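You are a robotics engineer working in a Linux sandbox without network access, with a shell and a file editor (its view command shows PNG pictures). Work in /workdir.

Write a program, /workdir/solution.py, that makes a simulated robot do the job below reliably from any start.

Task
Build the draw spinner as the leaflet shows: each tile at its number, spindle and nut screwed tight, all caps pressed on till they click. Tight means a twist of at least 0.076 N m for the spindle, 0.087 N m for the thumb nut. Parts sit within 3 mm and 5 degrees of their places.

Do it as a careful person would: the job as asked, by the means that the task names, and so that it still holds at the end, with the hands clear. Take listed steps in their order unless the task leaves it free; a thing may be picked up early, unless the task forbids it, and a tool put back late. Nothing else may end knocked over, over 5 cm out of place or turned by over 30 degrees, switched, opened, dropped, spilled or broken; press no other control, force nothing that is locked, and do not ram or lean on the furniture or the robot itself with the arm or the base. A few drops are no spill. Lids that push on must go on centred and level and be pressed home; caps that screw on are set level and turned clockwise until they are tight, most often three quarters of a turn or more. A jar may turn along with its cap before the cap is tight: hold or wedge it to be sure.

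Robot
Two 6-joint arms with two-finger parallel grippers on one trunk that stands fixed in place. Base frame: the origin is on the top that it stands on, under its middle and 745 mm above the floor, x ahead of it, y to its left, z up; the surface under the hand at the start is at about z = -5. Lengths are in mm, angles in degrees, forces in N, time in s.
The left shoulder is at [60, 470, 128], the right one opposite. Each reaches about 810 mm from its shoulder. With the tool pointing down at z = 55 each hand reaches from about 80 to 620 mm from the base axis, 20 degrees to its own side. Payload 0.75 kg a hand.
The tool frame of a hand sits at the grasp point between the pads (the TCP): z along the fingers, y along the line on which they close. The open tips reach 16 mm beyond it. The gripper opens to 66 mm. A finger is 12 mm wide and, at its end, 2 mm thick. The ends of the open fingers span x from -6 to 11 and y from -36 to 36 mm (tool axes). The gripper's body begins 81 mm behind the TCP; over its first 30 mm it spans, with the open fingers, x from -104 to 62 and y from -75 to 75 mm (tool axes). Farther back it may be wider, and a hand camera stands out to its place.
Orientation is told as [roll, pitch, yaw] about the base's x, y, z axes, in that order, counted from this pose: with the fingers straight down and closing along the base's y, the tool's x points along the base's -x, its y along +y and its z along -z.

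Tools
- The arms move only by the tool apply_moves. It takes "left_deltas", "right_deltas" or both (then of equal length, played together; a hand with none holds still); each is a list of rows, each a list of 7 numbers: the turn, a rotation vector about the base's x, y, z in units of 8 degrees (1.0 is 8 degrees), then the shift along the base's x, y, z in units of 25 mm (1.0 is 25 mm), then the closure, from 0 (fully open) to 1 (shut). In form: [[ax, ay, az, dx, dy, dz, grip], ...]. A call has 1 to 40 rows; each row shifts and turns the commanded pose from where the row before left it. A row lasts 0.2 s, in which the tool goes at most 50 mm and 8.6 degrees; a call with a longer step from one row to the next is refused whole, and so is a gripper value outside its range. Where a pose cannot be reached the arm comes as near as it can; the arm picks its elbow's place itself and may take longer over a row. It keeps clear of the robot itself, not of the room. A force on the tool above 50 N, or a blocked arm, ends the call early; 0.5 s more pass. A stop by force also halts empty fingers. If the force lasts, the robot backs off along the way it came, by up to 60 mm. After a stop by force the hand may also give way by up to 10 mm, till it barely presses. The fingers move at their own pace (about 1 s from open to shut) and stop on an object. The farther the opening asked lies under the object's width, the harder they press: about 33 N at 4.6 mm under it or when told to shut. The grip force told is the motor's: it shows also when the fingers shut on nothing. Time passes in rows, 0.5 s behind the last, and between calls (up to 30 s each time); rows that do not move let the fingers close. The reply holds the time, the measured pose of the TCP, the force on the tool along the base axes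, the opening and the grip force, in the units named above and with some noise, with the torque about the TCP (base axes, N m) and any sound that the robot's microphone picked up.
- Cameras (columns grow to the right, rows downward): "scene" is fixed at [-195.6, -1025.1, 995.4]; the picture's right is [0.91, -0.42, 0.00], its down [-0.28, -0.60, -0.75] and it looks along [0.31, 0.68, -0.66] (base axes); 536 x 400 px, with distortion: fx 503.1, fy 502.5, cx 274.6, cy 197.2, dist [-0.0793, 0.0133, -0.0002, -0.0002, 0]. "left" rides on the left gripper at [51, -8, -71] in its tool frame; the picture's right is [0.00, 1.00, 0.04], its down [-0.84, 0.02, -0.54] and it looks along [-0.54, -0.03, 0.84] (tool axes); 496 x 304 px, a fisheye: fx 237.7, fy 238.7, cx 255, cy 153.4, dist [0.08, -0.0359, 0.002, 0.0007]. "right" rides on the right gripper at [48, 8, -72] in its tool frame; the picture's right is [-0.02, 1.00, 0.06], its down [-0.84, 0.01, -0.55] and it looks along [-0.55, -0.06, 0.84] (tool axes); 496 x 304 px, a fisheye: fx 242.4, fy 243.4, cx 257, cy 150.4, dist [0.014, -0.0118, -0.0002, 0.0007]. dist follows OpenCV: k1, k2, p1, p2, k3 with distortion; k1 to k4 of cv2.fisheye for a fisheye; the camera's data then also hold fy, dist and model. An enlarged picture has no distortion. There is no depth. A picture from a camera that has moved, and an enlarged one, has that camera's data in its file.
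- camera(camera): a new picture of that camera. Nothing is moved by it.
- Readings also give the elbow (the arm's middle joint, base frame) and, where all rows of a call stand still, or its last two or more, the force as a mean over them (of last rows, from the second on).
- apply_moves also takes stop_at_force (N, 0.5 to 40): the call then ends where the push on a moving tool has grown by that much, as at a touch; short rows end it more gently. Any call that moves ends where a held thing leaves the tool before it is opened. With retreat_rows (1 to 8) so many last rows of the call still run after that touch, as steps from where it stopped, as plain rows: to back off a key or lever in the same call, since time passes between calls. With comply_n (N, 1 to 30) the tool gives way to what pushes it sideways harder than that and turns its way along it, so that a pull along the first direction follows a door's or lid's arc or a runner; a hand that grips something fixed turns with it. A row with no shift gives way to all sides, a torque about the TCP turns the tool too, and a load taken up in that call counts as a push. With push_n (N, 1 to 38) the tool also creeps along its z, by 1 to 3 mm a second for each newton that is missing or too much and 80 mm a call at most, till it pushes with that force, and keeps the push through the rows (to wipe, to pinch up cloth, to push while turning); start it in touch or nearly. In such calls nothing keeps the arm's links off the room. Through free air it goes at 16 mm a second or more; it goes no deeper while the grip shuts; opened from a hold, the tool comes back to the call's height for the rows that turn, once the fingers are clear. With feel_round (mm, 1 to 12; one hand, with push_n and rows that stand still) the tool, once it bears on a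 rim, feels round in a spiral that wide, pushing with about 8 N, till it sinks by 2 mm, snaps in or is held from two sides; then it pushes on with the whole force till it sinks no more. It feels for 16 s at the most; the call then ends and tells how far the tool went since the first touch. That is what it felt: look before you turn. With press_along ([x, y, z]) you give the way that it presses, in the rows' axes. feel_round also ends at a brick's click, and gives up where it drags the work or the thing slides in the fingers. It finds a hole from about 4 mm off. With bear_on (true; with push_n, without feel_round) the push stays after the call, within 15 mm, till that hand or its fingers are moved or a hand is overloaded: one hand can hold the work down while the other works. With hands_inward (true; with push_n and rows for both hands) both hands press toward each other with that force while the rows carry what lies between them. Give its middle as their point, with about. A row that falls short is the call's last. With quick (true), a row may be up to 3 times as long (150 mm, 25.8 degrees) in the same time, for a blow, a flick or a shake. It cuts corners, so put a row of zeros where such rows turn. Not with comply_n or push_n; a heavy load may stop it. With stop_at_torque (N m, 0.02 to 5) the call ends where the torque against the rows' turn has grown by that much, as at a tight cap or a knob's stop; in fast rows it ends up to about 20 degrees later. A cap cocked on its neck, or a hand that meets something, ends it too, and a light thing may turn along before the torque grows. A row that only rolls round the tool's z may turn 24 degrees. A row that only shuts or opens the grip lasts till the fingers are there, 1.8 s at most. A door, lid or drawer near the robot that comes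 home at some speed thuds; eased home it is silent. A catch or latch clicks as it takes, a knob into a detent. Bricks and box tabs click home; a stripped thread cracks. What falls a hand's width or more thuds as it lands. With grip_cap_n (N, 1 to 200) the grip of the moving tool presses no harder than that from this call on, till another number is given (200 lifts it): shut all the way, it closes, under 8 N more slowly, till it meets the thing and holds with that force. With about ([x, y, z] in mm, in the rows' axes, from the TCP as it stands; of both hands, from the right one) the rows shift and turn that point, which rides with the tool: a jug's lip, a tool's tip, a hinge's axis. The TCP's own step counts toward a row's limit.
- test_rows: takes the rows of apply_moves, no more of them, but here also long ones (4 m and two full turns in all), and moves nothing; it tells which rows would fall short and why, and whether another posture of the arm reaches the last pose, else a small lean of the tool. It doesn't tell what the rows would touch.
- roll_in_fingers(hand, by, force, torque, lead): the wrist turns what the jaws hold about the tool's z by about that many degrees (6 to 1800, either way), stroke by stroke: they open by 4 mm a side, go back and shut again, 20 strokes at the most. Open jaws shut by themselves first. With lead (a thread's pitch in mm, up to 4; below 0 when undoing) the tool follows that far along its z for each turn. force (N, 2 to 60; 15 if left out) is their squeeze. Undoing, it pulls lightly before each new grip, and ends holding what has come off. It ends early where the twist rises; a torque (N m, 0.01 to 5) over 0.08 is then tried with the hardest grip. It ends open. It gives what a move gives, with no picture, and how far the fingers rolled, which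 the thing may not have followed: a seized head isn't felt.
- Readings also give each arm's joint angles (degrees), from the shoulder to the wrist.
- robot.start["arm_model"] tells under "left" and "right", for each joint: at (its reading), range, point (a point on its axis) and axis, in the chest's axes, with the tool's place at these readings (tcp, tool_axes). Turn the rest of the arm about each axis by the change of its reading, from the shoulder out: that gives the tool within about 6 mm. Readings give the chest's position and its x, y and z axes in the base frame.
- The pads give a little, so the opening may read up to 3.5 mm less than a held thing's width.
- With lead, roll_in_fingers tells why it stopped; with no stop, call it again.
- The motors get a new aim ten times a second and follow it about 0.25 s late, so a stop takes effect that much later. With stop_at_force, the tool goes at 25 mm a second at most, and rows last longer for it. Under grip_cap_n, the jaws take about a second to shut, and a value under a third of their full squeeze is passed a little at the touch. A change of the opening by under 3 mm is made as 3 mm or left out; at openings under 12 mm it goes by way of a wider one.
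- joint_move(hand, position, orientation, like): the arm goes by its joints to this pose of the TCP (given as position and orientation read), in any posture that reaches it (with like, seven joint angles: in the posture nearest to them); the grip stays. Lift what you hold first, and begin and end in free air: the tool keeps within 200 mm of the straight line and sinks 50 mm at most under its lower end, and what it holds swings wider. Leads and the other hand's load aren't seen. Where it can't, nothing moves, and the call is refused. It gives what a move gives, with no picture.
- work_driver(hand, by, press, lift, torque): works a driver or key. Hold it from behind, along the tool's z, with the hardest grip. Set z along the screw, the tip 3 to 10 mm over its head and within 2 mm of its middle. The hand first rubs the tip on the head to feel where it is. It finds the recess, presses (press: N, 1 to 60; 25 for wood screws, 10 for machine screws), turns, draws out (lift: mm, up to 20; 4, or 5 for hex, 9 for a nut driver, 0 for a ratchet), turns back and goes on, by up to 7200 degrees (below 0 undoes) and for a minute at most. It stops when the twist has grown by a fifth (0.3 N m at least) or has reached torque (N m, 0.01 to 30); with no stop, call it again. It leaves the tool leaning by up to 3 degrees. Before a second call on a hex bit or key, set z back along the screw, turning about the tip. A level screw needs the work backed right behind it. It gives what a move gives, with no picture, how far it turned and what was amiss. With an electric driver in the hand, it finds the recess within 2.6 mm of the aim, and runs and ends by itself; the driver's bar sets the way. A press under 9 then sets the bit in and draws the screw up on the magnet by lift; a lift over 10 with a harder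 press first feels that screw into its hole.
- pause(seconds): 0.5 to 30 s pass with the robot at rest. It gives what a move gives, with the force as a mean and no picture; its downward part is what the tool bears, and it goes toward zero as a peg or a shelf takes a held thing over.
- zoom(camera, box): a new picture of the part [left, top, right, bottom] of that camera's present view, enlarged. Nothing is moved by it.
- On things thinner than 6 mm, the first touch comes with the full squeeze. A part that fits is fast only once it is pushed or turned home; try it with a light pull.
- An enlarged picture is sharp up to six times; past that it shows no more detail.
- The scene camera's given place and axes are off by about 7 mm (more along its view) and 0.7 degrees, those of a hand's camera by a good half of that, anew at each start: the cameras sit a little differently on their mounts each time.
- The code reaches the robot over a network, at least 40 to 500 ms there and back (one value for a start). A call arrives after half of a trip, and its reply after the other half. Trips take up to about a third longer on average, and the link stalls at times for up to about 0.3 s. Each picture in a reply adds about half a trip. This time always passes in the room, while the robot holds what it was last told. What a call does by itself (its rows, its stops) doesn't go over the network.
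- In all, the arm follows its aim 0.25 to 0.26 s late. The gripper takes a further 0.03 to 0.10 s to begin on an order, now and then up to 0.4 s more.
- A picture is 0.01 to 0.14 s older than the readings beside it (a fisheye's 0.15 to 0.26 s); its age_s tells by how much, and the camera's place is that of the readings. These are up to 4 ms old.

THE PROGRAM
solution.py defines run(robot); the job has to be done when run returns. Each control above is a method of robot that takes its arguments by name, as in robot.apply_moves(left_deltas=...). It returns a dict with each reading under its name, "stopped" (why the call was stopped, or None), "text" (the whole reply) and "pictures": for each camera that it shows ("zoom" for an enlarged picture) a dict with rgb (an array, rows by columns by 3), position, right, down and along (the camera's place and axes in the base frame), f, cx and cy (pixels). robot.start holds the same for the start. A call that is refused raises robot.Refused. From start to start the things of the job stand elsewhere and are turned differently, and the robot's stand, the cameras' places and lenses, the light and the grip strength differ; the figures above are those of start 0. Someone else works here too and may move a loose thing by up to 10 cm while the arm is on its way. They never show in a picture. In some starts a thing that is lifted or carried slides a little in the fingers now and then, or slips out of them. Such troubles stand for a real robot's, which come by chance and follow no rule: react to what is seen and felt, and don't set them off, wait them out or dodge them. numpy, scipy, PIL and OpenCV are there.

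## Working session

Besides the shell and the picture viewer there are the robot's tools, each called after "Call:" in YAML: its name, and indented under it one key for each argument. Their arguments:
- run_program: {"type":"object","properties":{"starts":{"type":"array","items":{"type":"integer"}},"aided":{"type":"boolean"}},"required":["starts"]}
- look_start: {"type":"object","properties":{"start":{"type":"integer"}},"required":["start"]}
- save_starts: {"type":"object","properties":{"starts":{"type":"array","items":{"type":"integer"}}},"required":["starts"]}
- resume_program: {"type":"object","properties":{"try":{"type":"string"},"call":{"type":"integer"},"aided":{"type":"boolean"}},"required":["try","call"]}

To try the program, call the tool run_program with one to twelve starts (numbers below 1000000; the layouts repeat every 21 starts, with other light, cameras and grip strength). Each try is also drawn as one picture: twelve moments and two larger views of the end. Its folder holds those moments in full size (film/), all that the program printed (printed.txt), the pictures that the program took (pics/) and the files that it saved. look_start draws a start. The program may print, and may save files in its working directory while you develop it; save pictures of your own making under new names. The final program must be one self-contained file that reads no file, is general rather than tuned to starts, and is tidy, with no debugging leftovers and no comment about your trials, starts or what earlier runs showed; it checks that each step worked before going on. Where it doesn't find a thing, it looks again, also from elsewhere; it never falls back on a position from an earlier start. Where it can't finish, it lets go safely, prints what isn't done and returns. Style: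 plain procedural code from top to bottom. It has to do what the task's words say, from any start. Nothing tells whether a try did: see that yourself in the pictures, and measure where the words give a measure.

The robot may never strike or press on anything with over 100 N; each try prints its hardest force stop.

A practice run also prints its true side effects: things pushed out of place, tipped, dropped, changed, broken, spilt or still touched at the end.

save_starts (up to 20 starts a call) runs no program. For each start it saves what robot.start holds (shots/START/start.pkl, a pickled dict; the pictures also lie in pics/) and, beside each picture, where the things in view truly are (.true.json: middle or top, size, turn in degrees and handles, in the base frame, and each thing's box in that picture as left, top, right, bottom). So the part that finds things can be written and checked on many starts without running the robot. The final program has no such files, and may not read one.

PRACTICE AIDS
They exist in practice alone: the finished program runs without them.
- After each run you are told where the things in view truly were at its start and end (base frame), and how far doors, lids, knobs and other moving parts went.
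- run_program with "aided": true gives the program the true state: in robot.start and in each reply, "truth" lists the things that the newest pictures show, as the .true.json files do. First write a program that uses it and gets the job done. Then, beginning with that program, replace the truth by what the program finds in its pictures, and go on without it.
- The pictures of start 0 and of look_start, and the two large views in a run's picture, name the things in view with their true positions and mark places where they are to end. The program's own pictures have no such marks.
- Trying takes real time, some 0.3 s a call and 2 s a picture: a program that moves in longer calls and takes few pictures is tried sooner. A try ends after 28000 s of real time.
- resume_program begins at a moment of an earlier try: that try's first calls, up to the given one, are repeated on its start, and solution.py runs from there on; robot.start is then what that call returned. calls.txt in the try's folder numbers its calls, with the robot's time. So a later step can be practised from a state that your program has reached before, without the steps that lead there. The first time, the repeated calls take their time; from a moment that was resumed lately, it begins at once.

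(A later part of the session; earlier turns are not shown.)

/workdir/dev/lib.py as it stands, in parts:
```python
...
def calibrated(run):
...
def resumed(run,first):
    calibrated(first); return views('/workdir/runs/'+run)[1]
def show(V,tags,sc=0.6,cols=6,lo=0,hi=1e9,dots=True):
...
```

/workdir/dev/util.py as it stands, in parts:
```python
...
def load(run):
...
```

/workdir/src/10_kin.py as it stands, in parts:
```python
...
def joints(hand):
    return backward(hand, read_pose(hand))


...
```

```bash
cd /workdir; cat dev/util.py dev/e7.py; ls runs/025_start21 shots | head -70; cat runs/024_start3/log.txt | cut -c1-220 | head -90
```

```text
import pickle, numpy as np, cv2, glob, os
from scipy.spatial.transform import Rotation as Rot
np.set_printoptions(precision=2,suppress=True,linewidth=200)
def load(run):
    if not os.path.isdir(run): run=glob.glob(f'/workdir/runs/{run}*')[0]
    out=[]
    with open(run+'/log.pkl','rb') as f:
        while True:
            try: out.append(pickle.load(f))
            except EOFError: break
    import json
    files=sorted(glob.glob(run+'/pics/*.json'),key=lambda f:int(os.path.basename(f).split('_')[0]))
    meta=[(f,json.load(open(f))) for f in files if 'true' not in f]
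    for n,name,kw,r,t in out:
        for c,p in r.get('pictures',{}).items():
            for k,(f,m) in enumerate(meta):
                if f.endswith(c+'.json') and np.allclose(m['position'],p['position']) and m['f']==p['f'] and m['cx']==p['cx']:
                    p['file']=f[:-4]+'png'; del meta[k]; break
    return out
def rgb(p): return cv2.imread(p['file'])[:,:,::-1].copy()
def views(run):
    "zoom pictures with the readings before them and the note after them"
    L=load(run); out=[]; now={}
    for i,(n,name,kw,r,t) in enumerate(L):
        if 'time' in r: now=r
        if name=='zoom':
            nx=L[i+1] if i+1<len(L) else (0,'',{})
            out.append(dict(p=r['pictures']['zoom'],h=kw['camera'],box=kw['box'],now=now,tag=nx[1][5:] if nx[1].startswith('note:') else '',note=nx[2],n=n,truth=r.get('truth')))
    return L[0][3],out
from lib import *
import time,sys
NAME={'brass stud cap':'stud cap','ball bearing':'bearing','spinner arrow':'arrow','white spacer':'spacer','green end cap':'end cap'}
COL={'yellow':1,'green':2,'red':3,'blue':4,'purple':5}
for run in sys.argv[1:]:
    S,V=calibrated(run); ncal=[n for n,name,*_ in load(run) if name=='note:cal'][0]; V=[v for v in V if 18<v['n']<=ncal]
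    if 'leaflet' not in table: table['leaflet']=find_leaflet([mk(v) for v in V if v['tag']=='leaflet'])[1]
    W=[mk(v) for v in V]; t=time.time(); F=gather_parts(W); print(run,len(W),len(F),round(time.time()-t,1)); used=set(); low=[]
    for t in S['truth']:
        kind='tile' if 'tile' in t['name'] else NAME.get(t['name'],t['name'])
        if kind not in KINDS: continue
        c=[k for k,p in enumerate(F) if p['kind']==kind and np.linalg.norm(middle_of(kind,p['pose'])-t['centre'])<13]
        if not c: print('  MISSING',t['name'],t['centre']); continue
        p=F[c[0]]; used|=set(c)
        if kind=='tile' and p['number']!=COL[t['name'].split()[0]]: print('  WRONG NUMBER',t['name'],p['number'])
        if p['match']<0.62 or len(p['all'])<2: print('  weak',kind,t['centre'],round(p['match'],2),p['all'])
    for k,p in enumerate(F):
        if k not in used and p['match']>0.45: print('  extra',p['kind'],middle_of(p['kind'],p['pose']).round(),round(p['match'],2),p['all'])
runs/025_start21:
calls.txt
film
film.png
log.pkl
log.txt
pics
printed.txt
solution.py
state.pkl

shots:
0
1
10
11
12
13
14
15
16
17
18
19
2
20
3
4
5
6
7
8
9
637 PLAN bearing None right 40.05 -20
641 close bearing [-0.  -0.  -0.3  0.1 -1.9  2.6] 0.71
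645 at [ 0.1  0.1  0.  -0.7 -0.4  1.3]
647 shut 28.4 33.0 [ 0.  -0.3 -0.3  0.5 -0.   0.5] 0.78 0.8
650 held 28.2 [-0.1 -0.1 -0.1  0.   0.  -0. ] 0.88 0.8
651 base [-0.  -0.1  0.  -0.2  0.6  0.2] [ 61  63 120  59  92 140]
653  z 67 [ 0.2 -0.4 66.4] [-1.5, -4.4, 0.0] 28.2
654  z 54 [-0.2  0.1 54.5] [1.7, 1.3, 4.1] 28.2
655  z 44 [-0.7  0.1 45. ] [1.1, 1.9, 3.2] 28.2
656  z 34 [-0.4 -0.2 35.4] [2.4, 0.0, 4.0] 28.2
657  z 2 [-0.1 -0.6  3.1] [0.2, -0.7, 4.4] 28.2
658  z -4 [ 0.1 -0.7 -0.2] [3.1, 1.7, 9.9] 28.2
659 held 28.2 [-0.1 -0.  -0.   0.   0.  -0.1] 0.61 0.8
662 after [-0.2  0.5 -0.1 -0.   0.2 -0.2] 0.62 1.0
663 [([350.0, 24.0, 48.0], 8.0, 0)]
663 PLAN arrow None right 76.5 -20
666 close arrow [-0.   0.1 -0.2  1.1  0.8 -0.2] 0.9
672 at [ 0.  -0.  -0.6 -0.6 -0.1 -0.1]
674 shut 27.7 33.2 [ 0.4  0.4 -0.3  0.9 -0.3  0.4] 0.8 0.72
678 held 27.7 [ 0.2  0.  -0.2  0.2 -0.  -0.2] 0.83 0.71
679 base [-0.  -0.1  0.  -0.4  0.5  0.1] [ 65  65 120  59  90 140]
684  z 57 [-1.1  0.6 57.2] [0.5, 0.3, 3.3] 27.7
685  z 44 [-1.   1.  44.7] [1.2, 1.1, 3.1] 27.7
686  z 34 [-1.3  0.8 33.4] [1.2, 1.2, 3.0] 27.7
687  z 24 [ 0.2  0.7 25. ] [1.6, 1.8, 3.3] 27.7
688  z 2 [0.5 0.5 3. ] [1.8, 0.9, 3.7] 27.7
689  z -4 [0.9 1.1 1.8] [1.0, 1.2, 10.7] 27.7
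690 held 27.7 [ 0.2 -1.  -0.3  1.5  0.   2. ] 0.48 0.75
693 after [ 0.3 -0.2  0.7  1.1 -0.1 -1.6] 0.68 0.89
694 [([356.0, 31.0, 63.0], 50.0, 0)]
694 PLAN spacer None right 114.98 -20
698 close spacer [ 0.  -0.   0.3 -1.  -2.8  2.6] 0.69
703 at [-0.2 -0.1 -0.1  0.4  0.3  0.5]
705 shut 22.8 32.6 [ 0.2 -0.2 -0.7  0.  -0.5  0.4] 0.67 0.68
708 held 22.8 [-0.  -0.1  0.1  0.   0.  -0. ] 0.71 0.68
709 base [-0.1  0.  -0.  -0.3  0.4  0.2] [ 61  64 120  60 105 140]
711  z 37 [-0.2  0.1 37.1] [0.5, -0.4, 3.7] 22.8
712  z 24 [-0.4  0.2 23. ] [1.6, 0.4, 3.4] 22.8
713  z 14 [-1.1 -0.3 12.3] [-0.1, -1.2, 2.5] 22.8
714  z 4 [-0.6 -0.6  3.8] [1.2, 0.4, 3.5] 22.8
715  z 2 [-0.2 -0.1  1.7] [1.4, 0.4, 4.4] 22.8
716  z -4 [-0.4 -0.1 -0. ] [1.4, 0.3, 11.7] 22.8
717 held 22.8 [-0.1 -0.   0.1  0.  -0.   0. ] 0.67 0.68
720 after [ 0.3 -1.4 -0.1 -0.1 -0.3  0.2] 0.75 1.0
721 [([350.0, 24.0, 78.0], -137.0, 0)]
721 relay 10000.0 30.42 1.07 0 [180.    0.  -10.2]
725 close thumb nut [ 0.  -0.   0.8  0.  -1.4  1.9] 0.82
729 at [0.1 0.4 0.1 1.4 0.2 2. ]
731 shut 28.9 33.0 [ 0.1  0.   0.3 -3.7  3.7  0.3] 0.68 0.71
735 held 28.9 [-0.  -0.5 -0.2 -0.  -0.   0. ] 0.77 0.71
738 PLAN thumb nut None left 29.94 0
743 close thumb nut [ 0.1  0.  -0.3 -0.4  0.3  0.3] 0.63
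751 at [ 0.  -0.2  0.1 -0.5  0.3 -0.4]
753 shut 28.6 33.4 [-0.4  0.3 -0.3  1.5 -0.8  0.7] 0.66 0.7
757 held 28.6 [-0.  -0.4  0.4  0.1  0.1 -0.3] 0.78 0.71
758 base [-0.  -0.  -0.  -0.1 -0.1  0.1] [ 84  85 120  93 112 140]
762  z 27 [ 0.5 -0.1 26.4] [10.7, -17.1, 2.5] 28.6
763  z 23 [ 0.4 -0.2 24. ] [8.5, -14.5, 2.0] 28.6
764  z 19 [ 0.7  0.3 21.1] [9.9, -15.3, 2.3] 28.6
765  z 15 [ 0.9  0.2 17.1] [8.4, -14.8, 1.6] 28.6
767  stroke [0. 0. 0.] [-0.1  1.1 -0.9] 319.7 0.09 [3.2, -4.1, -2.9] 28.6 1311.4 [([351.0, 24.0, 106.0], -47.0, 0)]
773  stroke [-0.1 -1.2  0.3] [ 0.7 -0.4 -0.3] 639.29 0.11 [6.8, -8.6, 1.9] 27.6 1328.2 [([350.0, 24.0, 96.0], 0.0, 0)]
779  stroke [-0.  -0.9 -1. ] [ 0.5  0.1 -1.9] 959.12 0.06 [1.8, -3.8, 0.8] 27.7 1343.8 [([350.0, 24.0, 95.0], 41.0, 0)]
785  stroke [-0.  -1.3 -4. ] [ 0.8 -0.2 -4.7] 1278.72 0.11 [1.5, -3.7, -1.0] 27.8 1358.6 [([350.0, 24.0, 94.0], 81.0, 0)]
791  stroke [-0.1 -1.  -4.4] [ 0.6 -0.4 -5.6] 1598.23 0.11 [8.1, -13.5, 3.9] 28.1 1375.9 [([351.0, 24.0, 93.0], 120.0, 0)]
796 ! apply_moves stopped in row 28 (left hand): the held thing left the tool; the commanded pose is now the measured one
797  stroke [ 0.1 -2.4 -3.5] [ 4.2 -1.6 -1. ] 1916.87 -0.02 [-4.7, 5.5, -2.2] 0.0 1393.4 [([350.0, 25.0, 92.0], 171.0, 0)]
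800  resync [ 5.3 -1.  -0.9] [([350.0, 25.0, 92.0], 171.0, 0)]
804 6 0.12 [ 1.  -4.6 -0.2] 6.2 [([350.0, 25.0, 92.0], 171.0, 0)]
806 12 0.17 [ 0.5 -5.1 -0.1] 6.5 [([350.0, 25.0, 92.0], 171.0, 0)]
808 18 0.23 [-0.1 -5.6 -0.1] 6.5 [([350.0, 25.0, 92.0], 171.0, 0)]
810 24 0.19 [-0.9 -6.  -0.1] 6.2 [([350.0, 25.0, 92.0], 171.0, 0)]
812 30 0.27 [-1.7 -6.1 -0.1] 6.4 [([350.0, 25.0, 92.0], 171.0, 0)]
814 36 0.2 [-2.7 -6.4  0. ] 6.2 [([350.0, 25.0, 92.0], 171.0, 0)]
816 42 0.22 [-3.4 -6.7  0.1] 6.5 [([350.0, 25.0, 92.0], 171.0, 0)]
818 48 0.19 [-4.1 -6.5 -0.1] 6.5 [([350.0, 25.0, 92.0], 171.0, 0)]
820 54 0.25 [-5.2 -6.7 -0. ] 6.4 [([350.0, 25.0, 92.0], 171.0, 0)]
822 [([350.0, 25.0, 92.0], 171.0, 0)]
823 relay 163.89 163.7 6.6 20 [180.    0.  -10.2]
823 PLAN end cap None right 163.89 20
827 close end cap [ 0.  -0.  -0.3 -0.9 -2.3  2.3] 0.91
831 at [-0.1 -0.2 -0.2 -0.5  0.8  0.1]
833 shut 19.0 33.1 [ 0.1 -0.1 -0.2 -0.3 -0.2  0.1] 0.86 0.67
837 held 18.7 [-0.1  0.1  0.3  0.6  0.   0.2] 0.94 0.67
838 base [-0.1  0.1 -0.   0.7 -0.6 -0.1] [ 76  80 120  60  84 140]
843  z 15 [-0.6 -0.6 14.5] [0.4, -3.0, 2.0] 18.7
844  z 8 [-0.7  0.2 10.1] [0.8, -0.1, 4.5] 18.7
845  z 2 [-1.1  0.2  4. ] [1.3, 1.8, 4.0] 18.7
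846  z -4 [-0.8  0.5  3.7] [2.3, 3.3, 12.1] 18.7
847 held 18.7 [0.  0.1 0.3 0.7 0.  0.2] 0.92 0.67
```

View /workdir/start0/pics/000_scene.png

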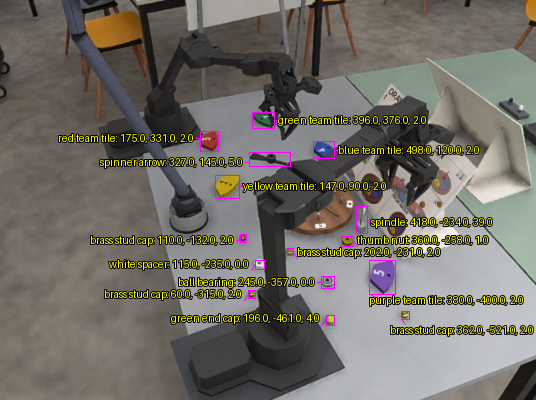

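```bash
cd /workdir; for f in ex6a ex6b ex7b ex7c ex7d; do echo "#### $f"; cat dev/$f.py; done; tail -n +91 runs/024_start3/log.txt | cut -c1-200; cat runs/024_start3/printed.txt
```

```text
#### ex6a
def run(robot):
    prepare(robot)
    for n in NUMBERS:
        part=get('tile',n); h,target=fetch(robot,part,[table['base']@place_frame(n)@shift(STUD_CIRCLE)],32)
        lower(robot,h,part,target,(23,15,8,0,-5)); leave(robot,h,part,target,35)
    robot.keep()
#### ex6b
def run(robot):
    now.update(robot.start); restore('014_start3',255); SCALE=(1,)
    for n in NUMBERS:
        part=get('stud cap'); h,target=fetch(robot,part,[table['base']@place_frame(n)@shift(STUD_CIRCLE,0,13)],25)
        if n<3: lower(robot,h,part,target,(11,4,0,-5,-10,-15,-20,-30))
        else:
            lower(robot,h,part,target,(11,2))
            drive(robot,h,[arms[h]['aim']]*3,push_n=(20,30,38)[n-3],feel_round=3,press_along=[0,0,-1]); log(' felt',(tool_pose(h)@part['held']-target)[:3,3],now[h+'_force'],now[h+'_width'],now['time'])
            arms[h]['aim']=joints(h); arms[h]['goal']=tool_pose(h)
        go_on(robot,h,tool_pose(h))
        leave(robot,h,part,target,35)
#### ex7b
def stroke(robot,h,part,target,force,total=300,piece=50):
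    for k in range(total//piece):
        q=joints(h); aim=q+lag_for(h,q,force); aim[5]=arms[h]['aim'][5]+piece
        drive(robot,h,np.linspace(arms[h]['aim'],aim,8)[1:])
        log(' turn',(tool_pose(h)-target)[:3,3],'roll',joints(h)[5],'lag',aim[5]-joints(h)[5],now[h+'_force'],now[h+'_torque'],now[h+'_width'])
    v=look_at(robot,h,target[:3,3],40); robot.note('stroke')
def back(robot,h,w,q0):
    drive(robot,h,[joints(h)]); set_fingers(robot,h,w); aim=joints(h); aim[5]=-150
    drive(robot,h,np.linspace(arms[h]['aim'],aim,40)[1:]); log(' back',tool_pose(h)[:3,3]); set_fingers(robot,h,0)
def run(robot):
    now.update(robot.start); restore('014_start3',255); restore('018_start3',551); now.pop('heard',0)
    part=get('spindle'); h='right'; target=table['base']; log('start',(tool_pose(h)-target)[:3,3])
    for k in range(5):
        back(robot,h,36,0); stroke(robot,h,part,target,5)
    back(robot,h,40,0); move(robot,h,shift(z=100)@tool_pose(h),10)
    robot.keep()
#### ex7c
def roll_to(robot,h,angle,step,**o):
    aim=arms[h]['aim']; end=np.r_[aim[:5],angle]
    return drive(robot,h,np.linspace(aim,end,int(abs(angle-aim[5])/step)+2)[1:],**o)
def spin_truth(robot,name):
    r=robot.camera(camera='scene'); return [(t['centre'],t['yaw'],t['tilt']) for t in r.get('truth',[]) if t['name']==name]
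def screw(robot,h,part,spot,w,n):
    for k in range(n):
        set_fingers(robot,h,w); roll_to(robot,h,-160,23); a=tool_pose(h)[:3,3]-spot
        goal=upright_tool(*(spot-[0,0,min(1.1*k,7)]),heading(-tool_pose(h)[:,0])); miss=(tool_pose(h)-goal)[:3,3]
        if np.hypot(*miss[:2])>1.2 or abs(miss[2])>2: settle(robot,h,goal,0.9)
        set_fingers(robot,h,0); b=tool_pose(h)[:3,3]-spot; tq=[]
        for ang in (-80,0,80,160) if k>4 else (160,):
            roll_to(robot,h,ang,12); tq.append((now[h+'_torque'][2],round(ang-joints(h)[5],2)))
        log(' stroke',a,b,tool_pose(h)[:3,3]-spot,[(x,float(y)) for x,y in tq],now[h+'_force'],now[h+'_width'],now['time'],spin_truth(robot,part['kind']))
def run(robot):
    now.update(robot.start); restore('014_start3',255); restore('020_start3',550); h='right'
    screw(robot,h,get('spindle'),apply(table['base'],(0.4,0,7+8+16)),40,8)
    set_fingers(robot,h,40); roll_to(robot,h,-100,23)
    for tq in (0.15,0.25):
        r=robot.roll_in_fingers(hand=h,by=180,force=15,torque=tq,lead=1.25); take_readings(r); log(' rolled',tool_pose(h)[:3,3],joints(h),now[h+'_width'],now['time'],spin_truth(robot,'spindle'))
    robot.keep()
#### ex7d
def roll_to(robot,h,angle,step,**o):
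    aim=arms[h]['aim']; end=np.r_[aim[:5],angle]
    return drive(robot,h,np.linspace(aim,end,int(abs(angle-aim[5])/step)+2)[1:],**o)
def spin_truth(robot,name):
    r=robot.camera(camera='scene'); return [(t['centre'],t['yaw'],t['tilt']) for t in r.get('truth',[]) if t['name']==name]
def screw(robot,h,part,spot,w,n):
    for k in range(n):
        set_fingers(robot,h,w); roll_to(robot,h,-160,23); a=tool_pose(h)[:3,3]-spot
        goal=upright_tool(*(spot-[0,0,min(1.1*k,7)]),heading(-tool_pose(h)[:,0])); miss=(tool_pose(h)-goal)[:3,3]
        if np.hypot(*miss[:2])>1.2 or abs(miss[2])>2: settle(robot,h,goal,0.9)
        set_fingers(robot,h,0); b=tool_pose(h)[:3,3]-spot; tq=[]
        for ang in (-80,0,80,160) if k>4 else (160,):
            roll_to(robot,h,ang,12); tq.append((now[h+'_torque'][2],round(ang-joints(h)[5],2)))
        log(' stroke',a,b,tool_pose(h)[:3,3]-spot,[(x,float(y)) for x,y in tq],now[h+'_force'],now[h+'_width'],now['time'],spin_truth(robot,part['kind']))
def run(robot):
    now.update(robot.start); restore('014_start3',255); restore('022_start3',611); h='right'; log(joints(h))
    for ang in range(30,150,6):
        roll_to(robot,h,ang,6); r=robot.camera(camera='scene'); log(ang,ang-joints(h)[5],now[h+'_torque'],tool_pose(h)[:3,3],now[h+'_width'],[(t['yaw']) for t in r['truth'] if t['name'] in('spindle','purple team tile')])
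        if now[h+'_width']<23: break
    robot.keep()
850 after [ 0.2  0.3  0.2  1.  -0.1  4. ] 0.99 1.0
851 [([350.0, 25.0, 108.0], 3.0, 0)]
858 touch [0.7 0.  2.8] [7.8, -12.9, 5.1]
859  f 10 [0.4 0.1 2.6] [5.7, -9.4, 17.1] [ 0.   0.2  0.3 -0.1 -0.2  0. ]
860  f 15 [-0.2  0.1  2.6] [-5.1, 6.1, 14.3] [-0.1  0.   0.1 -0.   0.1  0. ]
861 ! apply_moves heard: snap
861  f 20 [-0.2 -0.2  1.8] [6.1, -8.3, 24.9] [-0.2 -0.   0.1  0.2 -0.   0. ]
```

```bash
cd /workdir; head -60 runs/014_start3/log.txt | cut -c1-200; echo; python3 - <<'E'
import json
d=json.load(open('shots/3/pics/'+[f for f in __import__('os').listdir('shots/3/pics') if 'scene' in f and 'true' in f][0]))
for t in (d if isinstance(d,list) else d.get('things',d)): print(t)
E
```

```text
72 PLAN tile 1 left 38.48 0
76 close tile [-0.  -0.  -0.1 -1.6  1.4  1. ] 0.84
81 at [ 0.1  0.   0.1 -0.6 -1.  -0.4]
83 shut 54.8 32.8 [-0.4  0.2 -0.2  1.2  0.1  0.1] 0.85 0.88
87 held 54.8 [ 0.4  0.1 -0.1  0.2 -0.1 -0.2] 0.8 0.88
88 base [ 0.  -0.1 -0.1  0.2  0.9  0.1] [ 31  36 120  58  65 140]
91  z 23 [ 0.3  0.2 23.3] [0.6, -1.5, 2.6] 54.8
92  z 15 [-0.3 -0.7 16.5] [0.7, -2.3, 3.4] 54.8
93  z 8 [-0.5 -0.7  9.9] [-0.6, -2.2, 3.2] 54.8
94  z 0 [-0.6 -0.9  1.3] [0.9, -1.6, 4.0] 54.8
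95  z -5 [-0.4 -1.1 -0. ] [0.6, -2.8, 8.7] 54.8
96 held 54.8 [ 0.1 -0.  -0.2  0.1 -0.1  0.2] 0.81 0.88
99 after [ 0.1  0.6  0.3 -0.1  0.4 -0.7] 0.81 1.0
99 PLAN tile 2 left 37.16 0
103 close tile [-0.  -0.  -0.   0.2 -1.8  0.6] 0.79
108 at [-0.1 -0.1  0.2 -0.3 -0.1  0.5]
110 shut 54.8 32.6 [ 0.1  0.3  0.3 -0.1 -0.2 -0.3] 0.65 0.86
114 held 54.8 [-0.2  0.4 -0.1  0.2 -0.2 -0.2] 0.81 0.87
115 base [-0.  -0.1 -0.2  0.5  0.7 -0. ] [ 31  33 120  47  52 140]
119  z 23 [ 0.   0.1 23.6] [0.8, -1.4, 3.5] 54.8
120  z 15 [ 0.2 -0.4 16.5] [1.4, -1.8, 3.5] 54.8
121  z 8 [ 0.1 -0.4  9. ] [1.7, -1.6, 3.0] 54.8
122  z 0 [ 0.1 -0.3  1.3] [1.1, -1.2, 3.5] 54.8
123  z -5 [ 0.3 -0.4 -1.1] [2.9, -4.4, 9.7] 54.8
124 held 54.8 [-0.2  0.2 -0.   0.2 -0.2 -0.1] 0.73 0.88
127 after [-0.1  0.7 -0.  -0.1  0.1 -1.6] 0.78 1.0
127 PLAN tile 3 left 39.44 0
131 close tile [-0.   0.  -0.2  1.2 -1.2 -0.4] 0.85
137 at [ 0.1 -0.2 -0.1 -0.7 -1.4  0.5]
139 shut 54.8 32.5 [-0.5  0.4 -0.3 -0.8 -0.8 -0.6] 0.69 0.87
143 held 54.8 [-0.7 -2.1 -0.1 -0.7  0.2  6.8] 0.53 0.9
144 base [-0.   0.  -0.1  0.8 -0.1 -0.8] [ 33  34 120  43  49 140]
149  z 23 [-0.4 -0.8 23.4] [2.1, -1.9, 3.1] 54.8
150  z 15 [-0.7 -0.5 15.4] [1.9, -1.7, 3.2] 54.8
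151  z 8 [-0.5 -0.4  7.5] [-0.1, -0.9, 2.6] 54.8
152  z 0 [-0.3 -0.8  4.3] [6.8, -8.1, 11.7] 54.8
153  z -5 [-0.2 -1.   4.3] [4.5, -5.8, 15.1] 54.8
154 held 54.8 [ 0.3 -4.9 -0.4 -0.7 -0.4  1.9] 0.36 0.88
157 after [ 1.5 -0.7  0.   0.4 -1.2 -2.3] 0.62 1.0
157 relay 10000.0 53.08 1.5 0 [147.9 -13.  -10.2]
161 close tile [-0.1  0.  -0.1  2.   1.8  1. ] 0.89
166 at [-0.   0.2 -0.2  0.7 -0.3 -0.9]
168 shut 54.8 33.2 [-0.1 -0.1 -0.1  0.1  0.8  0.2] 0.84 0.87
172 held 54.8 [ 0.   0.4 -0.5  0.5  0.1  3.1] 0.75 0.88
175 PLAN tile 4 right 50.73 0
179 close tile [-0.6 -0.6  0.6 -1.  -1.5 -4.9] 0.88
185 at [ 0.  -0.   0.2 -0.9  0.8  0.2]
187 shut 54.8 33.0 [-0.1 -0.4 -0.1 -0.7  0.7  0.5] 0.91 0.87
191 held 54.8 [-0.2  0.1  0.   0.1 -0.  -0. ] 0.84 0.87
192 base [ 0.   0.1  0.1 -0.1  0.6  0.1] [ 29  31 120  21  38 140]
197  z 23 [ 1.7  1.6 26.3] [4.8, 6.2, 2.4] 54.8
198  z 15 [ 1.6  1.5 20.9] [5.6, 6.0, 4.9] 54.8
199  z 8 [-0.   0.1 14. ] [-1.1, -3.0, 2.9] 54.8
200  z 0 [0.  0.1 6.7] [3.1, 2.6, 3.6] 54.8
201  z -5 [0.1 0.1 3.1] [1.8, 1.3, 3.7] 54.8
202 held 54.8 [ 0.1  0.4  0.   0.1  0.1 -0.1] 0.78 0.86
205 after [ 0.8 -0.5 -0.5  0.2  0.2 -0. ] 0.7 1.0
205 relay 10000.0 271.07 1.99 30 [174.    0.  -10.2]
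210 close tile [ 0.  -0.  -0.2  0.4 -1.7  0.9] 0.85
215 at [-0.  -0.   0.1  0.  -0.3 -0.4]

{'name': 'yellow team tile', 'centre': [256.0, 333.0, 1.0], 'size': [106.0, 56.0, 14.0], 'yaw': -147.0, 'tilt': 0, 'foot_top_z': [-6.0, 8.0], 'box': [156, 184, 190, 200]}
{'name': 'green team tile', 'centre': [386.0, 224.0, 1.0], 'size': [106.0, 56.0, 14.0], 'yaw': 81.0, 'tilt': 0, 'foot_top_z': [-6.0, 8.0], 'box': [224, 192, 249, 207]}
{'name': 'red team tile', 'centre': [513.0, 398.0, 1.0], 'size': [106.0, 56.0, 14.0], 'yaw': 35.0, 'tilt': 0, 'foot_top_z': [-6.0, 8.0], 'box': [253, 174, 280, 186]}
{'name': 'blue team tile', 'centre': [263.0, 437.0, 1.0], 'size': [106.0, 56.0, 14.0], 'yaw': -48.0, 'tilt': 0, 'foot_top_z': [-6.0, 8.0], 'box': [156, 176, 187, 187]}
{'name': 'purple team tile', 'centre': [493.0, 261.0, 1.0], 'size': [106.0, 56.0, 14.0], 'yaw': 59.0, 'tilt': 0, 'foot_top_z': [-6.0, 8.0], 'box': [261, 186, 286, 203]}
{'name': 'ball bearing', 'centre': [404.0, -249.0, -1.0], 'size': [30.0, 29.0, 10.0], 'yaw': -15.0, 'tilt': 0, 'foot_top_z': [-6.0, 4.0], 'box': [314, 290, 335, 306]}
{'name': 'spinner arrow', 'centre': [108.0, -283.0, 4.0], 'size': [158.0, 36.0, 20.0], 'yaw': -166.0, 'tilt': 0, 'foot_top_z': [-6.0, 14.0], 'box': [97, 318, 181, 353]}
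{'name': 'white spacer', 'centre': [466.0, -171.0, -1.0], 'size': [24.0, 23.0, 10.0], 'yaw': 174.0, 'tilt': 0, 'foot_top_z': [-6.0, 4.0], 'box': [332, 264, 347, 276]}
{'name': 'brass stud cap', 'centre': [296.0, -129.0, 0.0], 'size': [16.0, 16.0, 14.0], 'yaw': 170.0, 'tilt': 0, 'foot_top_z': [-6.0, 7.0], 'box': [229, 265, 239, 276]}
{'name': 'brass stud cap', 'centre': [373.0, -196.0, 0.0], 'size': [16.0, 16.0, 14.0], 'yaw': -94.0, 'tilt': 0, 'foot_top_z': [-6.0, 7.0], 'box': [287, 278, 297, 289]}
{'name': 'brass stud cap', 'centre': [134.0, -133.0, 0.0], 'size': [16.0, 16.0, 14.0], 'yaw': -26.0, 'tilt': 0, 'foot_top_z': [-6.0, 7.0], 'box': [127, 278, 138, 290]}
{'name': 'brass stud cap', 'centre': [302.0, -311.0, 0.0], 'size': [16.0, 16.0, 14.0], 'yaw': 161.0, 'tilt': 0, 'foot_top_z': [-6.0, 7.0], 'box': [265, 324, 278, 338]}
{'name': 'brass stud cap', 'centre': [290.0, -196.0, 0.0], 'size': [16.0, 16.0, 14.0], 'yaw': -52.0, 'tilt': 0, 'foot_top_z': [-6.0, 7.0], 'box': [236, 284, 246, 296]}
{'name': 'spindle', 'centre': [418.0, -186.0, 38.0], 'size': [26.0, 26.0, 88.0], 'yaw': -87.0, 'tilt': 0, 'foot_top_z': [-6.0, 82.0], 'box': [308, 229, 326, 284]}
{'name': 'thumb nut', 'centre': [252.0, -259.0, 0.0], 'size': [30.0, 29.0, 12.0], 'yaw': 64.0, 'tilt': 0, 'foot_top_z': [-6.0, 6.0], 'box': [214, 306, 237, 326]}
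{'name': 'green end cap', 'centre': [148.0, -335.0, 2.0], 'size': [20.0, 20.0, 17.0], 'yaw': -157.0, 'tilt': 0, 'foot_top_z': [-6.0, 11.0], 'box': [142, 351, 161, 371]}
```

```bash
cd /workdir/dev; cat > v1.py <<'E'
from lib import *
V=resumed('024_start3','014_start3'); print(len(V),[ (v['n'],v['tag']) for v in V])
show(V,[],sc=0.5,cols=7,dots=False)
E
python3 v1.py; python3 -c "
import cv2; print(cv2.imread('/workdir/dev/out/a.png').shape)"
```

```text
33 [(641, 'close'), (647, 'shut'), (650, 'held'), (651, 'base'), (659, 'held'), (662, 'after'), (666, 'close'), (674, 'shut'), (678, 'held'), (679, 'base'), (690, 'held'), (693, 'after'), (698, 'close'), (705, 'shut'), (708, 'held'), (709, 'base'), (717, 'held'), (720, 'after'), (725, 'close'), (731, 'shut'), (735, 'held'), (743, 'close'), (753, 'shut'), (757, 'held'), (758, 'base'), (827, 'close'), (833, 'shut'), (837, 'held'), (838, 'base'), (847, 'held'), (850, 'after'), (855, 'over'), (862, 'pressed')]
(1240, 1736, 3)
```

View /workdir/dev/out/a.png

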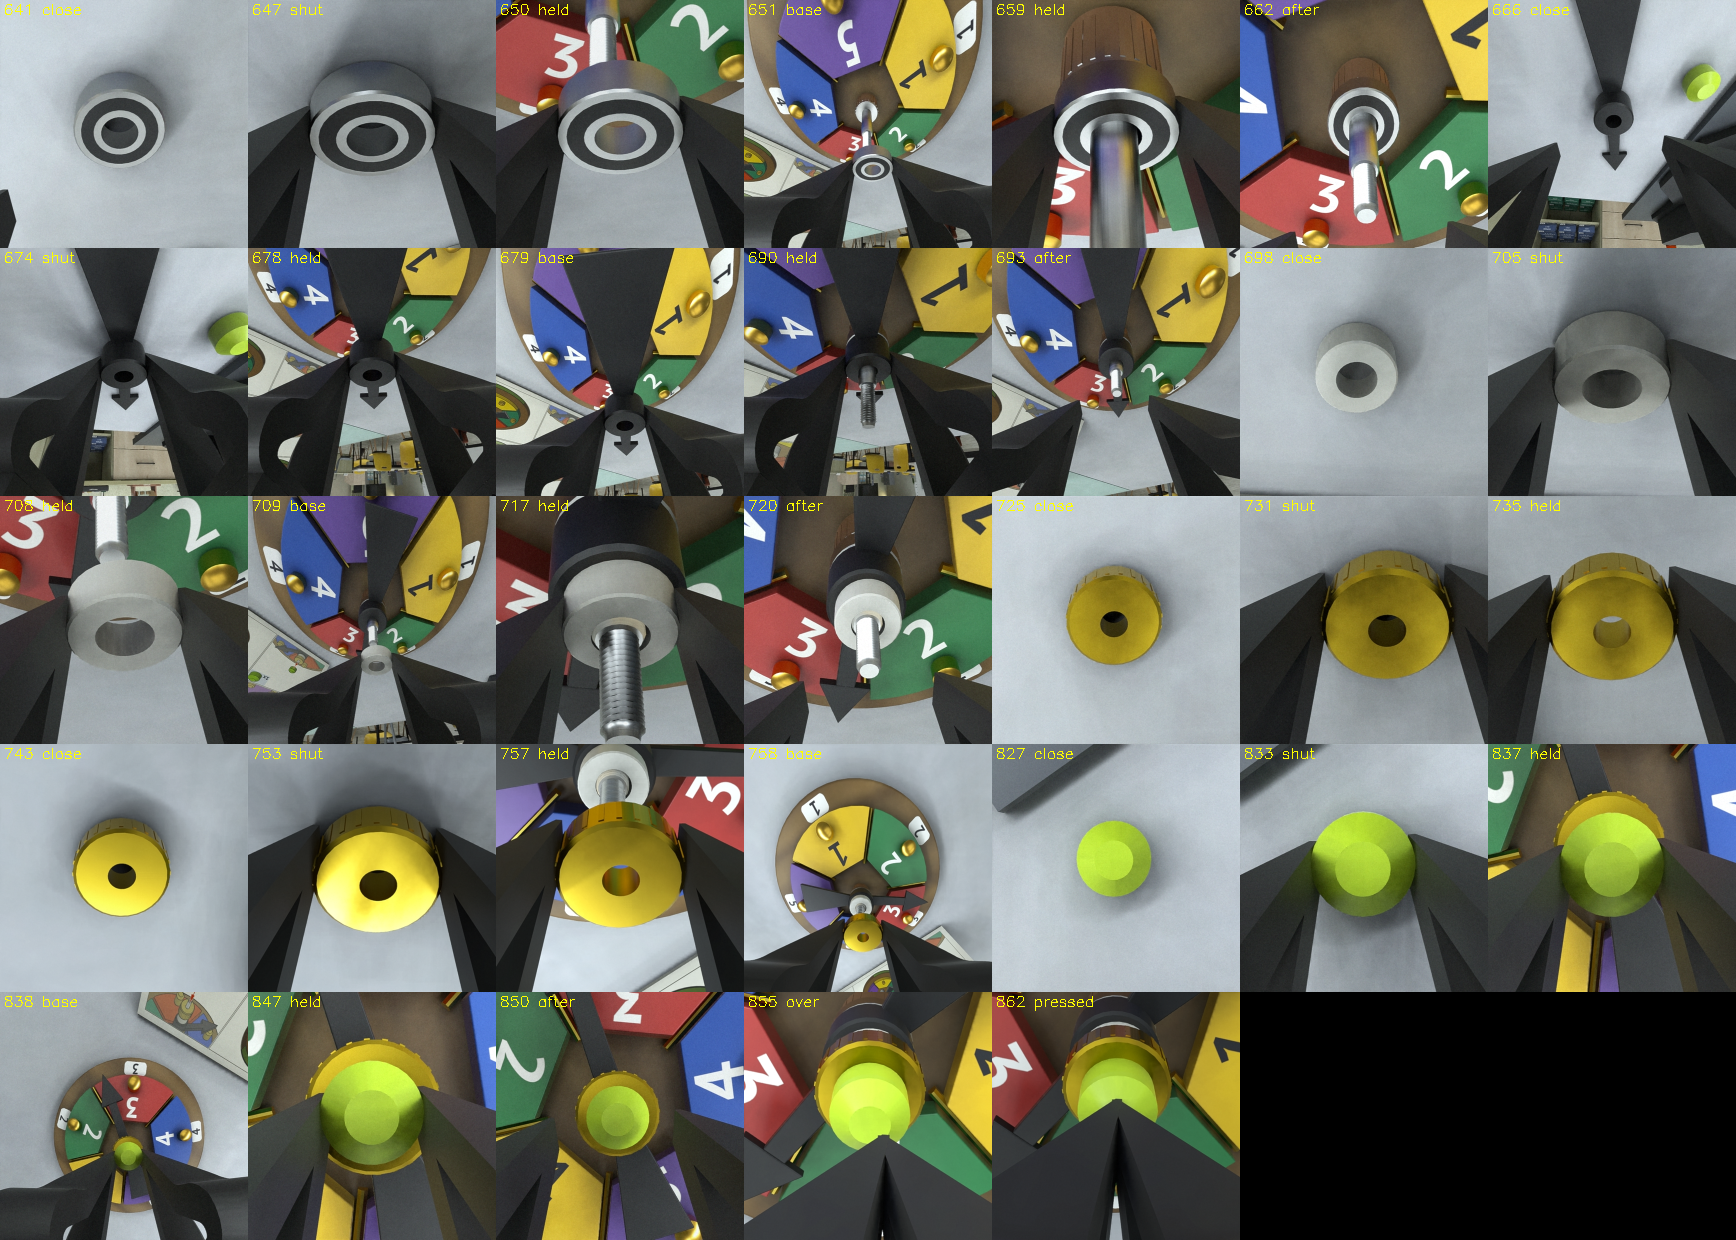

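```bash
cd /workdir; grep -v "held\|base\|close" runs/017_start3/log.txt | cut -c1-130 | head -48; echo; grep -v "held\|base\|close" runs/018_start3/log.txt | cut -c1-130 | head -14; cd dev; python3 - <<'E'
from lib import *
S,V=calibrated('025_start21')
m=S['arm_model']['right']; print(m['range'], m['at']); print(S['right_joint angles'], joints('right'))
import json
for s in range(21):
    T=json.load(open(glob.glob(f'/workdir/shots/{s}/pics/*scene.true.json')[0])); T=T if isinstance(T,list) else T['things']
    if s==0: print([t['name'] for t in T])
E
```

```text
468 touch [-0.1 -1.1  0.3] [1.1, -2.0, 4.1]
469  f 10 [-0.2 -0.4 -0.3] [-1.4, -1.1, 12.8] [-0.3  0.1  0.1  1.  -0.   0.3]
470  f 15 [-0.3  0.3 -0.5] [1.6, -4.5, 19.0] [-0.7 -0.  -0.2  2.2  0.3  0.3]
471  f 20 [-0.4  0.3 -0.7] [0.4, -3.4, 23.8] [-0.8  0.  -0.1  2.7  0.2  0.3]
472  f 25 [-0.6  0.3 -0.7] [4.0, -8.5, 28.3] [-1.1  0.  -0.2  3.4  0.3  0.3]
473  f 30 [-0.9  0.6 -0.9] [-1.2, -5.0, 32.3] [-1.4  0.1 -0.1  4.3  0.2  0.4]
474  f 35 [-0.9  0.5 -1. ] [-1.7, -6.5, 37.2] [-1.6  0.1 -0.   4.8  0.1  0.3]
475  f 40 [-1.1 -0.1 -1.3] [0.2, -10.0, 37.0] [-2.1  0.  -0.2  6.   0.1  0.2]
477 ! apply_moves heard: snap
478 PLAN stud cap None right 112.66 0
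487 at [ 0.2  0.   0.2 -0.2  0.8  1.1]
489 shut 14.9 33.4 [ 0.1 -0.2 -0.1 -1.4 -0.  -0.4] 0.85 0.42
495  z 11 [ 0.4  0.1 10.7] [1.3, 1.5, 3.7] 14.9
496  z 4 [-0.3 -0.5  3.7] [1.5, -0.6, 2.8] 14.9
497  z -3 [-0.5 -0.3  2. ] [0.1, -0.5, 10.6] 14.9
501 after [ 0.7  0.2 -0.1 -0.1  0.1  2.8] 0.69 1.0
510 touch [0.4 0.9 0.9] [1.8, 1.7, 7.3]
511  f 10 [0.3 0.9 0.8] [-0.5, -1.0, 13.6] [ 0.  0.  0. -0. -0.  0.]
514 SPINDLE
514 PLAN spindle None right 128.62 0
519 ! apply_moves right hand out of reach, approached as far as the arm can: row 38 (row 38: joint 2 at its end (1 is at the shoul
520 ! apply_moves right hand out of reach, approached as far as the arm can: row 1 (row 1: joint 2 at its end (1 is at the shoulde
521 back (most recent call last):
  File "solution.py", line 1163, in run
    try: _run(robot)
         ~~~~^^^^^^^
  File "solution.py", line 1153, in run
                                  ~~~~~^^^^^^^^^^^^^^^^^^^^^^^^^^^^^^^
  File "solution.py", line 1102, in fetch
    h=plan['hand']; log('PLAN',part['kind'],part['number'],h,plan['cost'],plan['lean']); park(robot,other(h)); take(robot,part,pla
                                                                                                               ~~~~^^^^^^^^^^^^^^^
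  File "solution.py", line 1001, in take
    settle(robot, hand, shift(z=17) @ tool, 1.0)
    ~~~~~~^^^^^^^^^^^^^^^^^^^^^^^^^^^^^^^^^^^^^^
  File "solution.py", line 206, in settle
    drive(robot, hand, [aim + share * back for share in (1, 1, 0.5, 0.25, 0.1, 0)])
    ~~~~~^^^^^^^^^^^^^^^^^^^^^^^^^^^^^^^^^^^^^^^^^^^^^^^^^^^^^^^^^^^^^^^^^^^^^^^^^^
  File "solution.py", line 173, in drive
    now.update(robot.apply_moves(**{hand + "_deltas": rows[first:first + 40]}, **options))
               ~~~~~~~~~~~~~~~~~^^^^^^^^^^^^^^^^^^^^^^^^^^^^^^^^^^^^^^^^^^^^^^^^^^^^^^^^^
  File "solution.py", line 1064, in call
    r=fn(**kw); s._put(name,kw,r)
           ~~~~~~~~~~~~^^
Refused: row 1 steps farther than a row can; nothing moved

519 touch [-0.2  0.9  0.8] [1.8, 0.8, 8.1]
520  f 10 [-0.3  0.5  0.7] [-2.8, -3.9, 13.8] [-0.  -0.   0.   0.   0.1 -0.2]
521  f 15 [-0.3  0.5  0.6] [-1.9, -4.7, 19.0] [-0.  -0.   0.   0.   0.1 -0.2]
522  f 20 [-0.5  0.6  0.4] [0.0, -0.3, 24.0] [-0.  -0.   0.1  0.1  0.  -0.3]
523 ! apply_moves heard: snap
523  f 25 [-0.2  0.5 -0.4] [-0.9, -1.8, 26.6] [-0.1 -0.1  0.1  0.1 -0.1 -0.2]
526 SPINDLE
526 PLAN spindle None right 128.62 0
534 at [-0.2  0.2  0.2  0.4  0.4 -0.2]
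536 shut 25.1 33.1 [-0.3  0.2  0.2  0.2  0.1  0.5] 0.44 0.61
546  z 14 [ 0.6  0.2 14.3] [1.8, 3.9, 2.2] 25.1
547  z 10 [ 0.3 -0.1 10.5] [2.5, 2.8, 3.1] 25.1
548  z 6 [-0.8  0.2  4.8] [3.5, 4.1, 0.7] 25.1
549  z 3 [-0.8  0.2  4.8] [5.7, 9.8, 5.5] 25.1
[[-175.0, 175.0], [-104.0, 70.0], [0.0, 0.0], [2.0, 178.0], [-175.0, 175.0], [-105.0, 126.0], [-175.0, 175.0]] [36.35, -10.65, 0.0, 88.92, 0.06, 102.9, 36.11]
[36.4, -10.6, 0.0, 88.9, 0.1, 102.9, 36.1] [ 36.37  89.47  77.77   0.05 102.78  36.18]
['yellow team tile', 'green team tile', 'red team tile', 'blue team tile', 'purple team tile', 'ball bearing', 'spinner arrow', 'white spacer', 'brass stud cap', 'brass stud cap', 'brass stud cap', 'brass stud cap', 'brass stud cap', 'spindle', 'thumb nut', 'green end cap']
```

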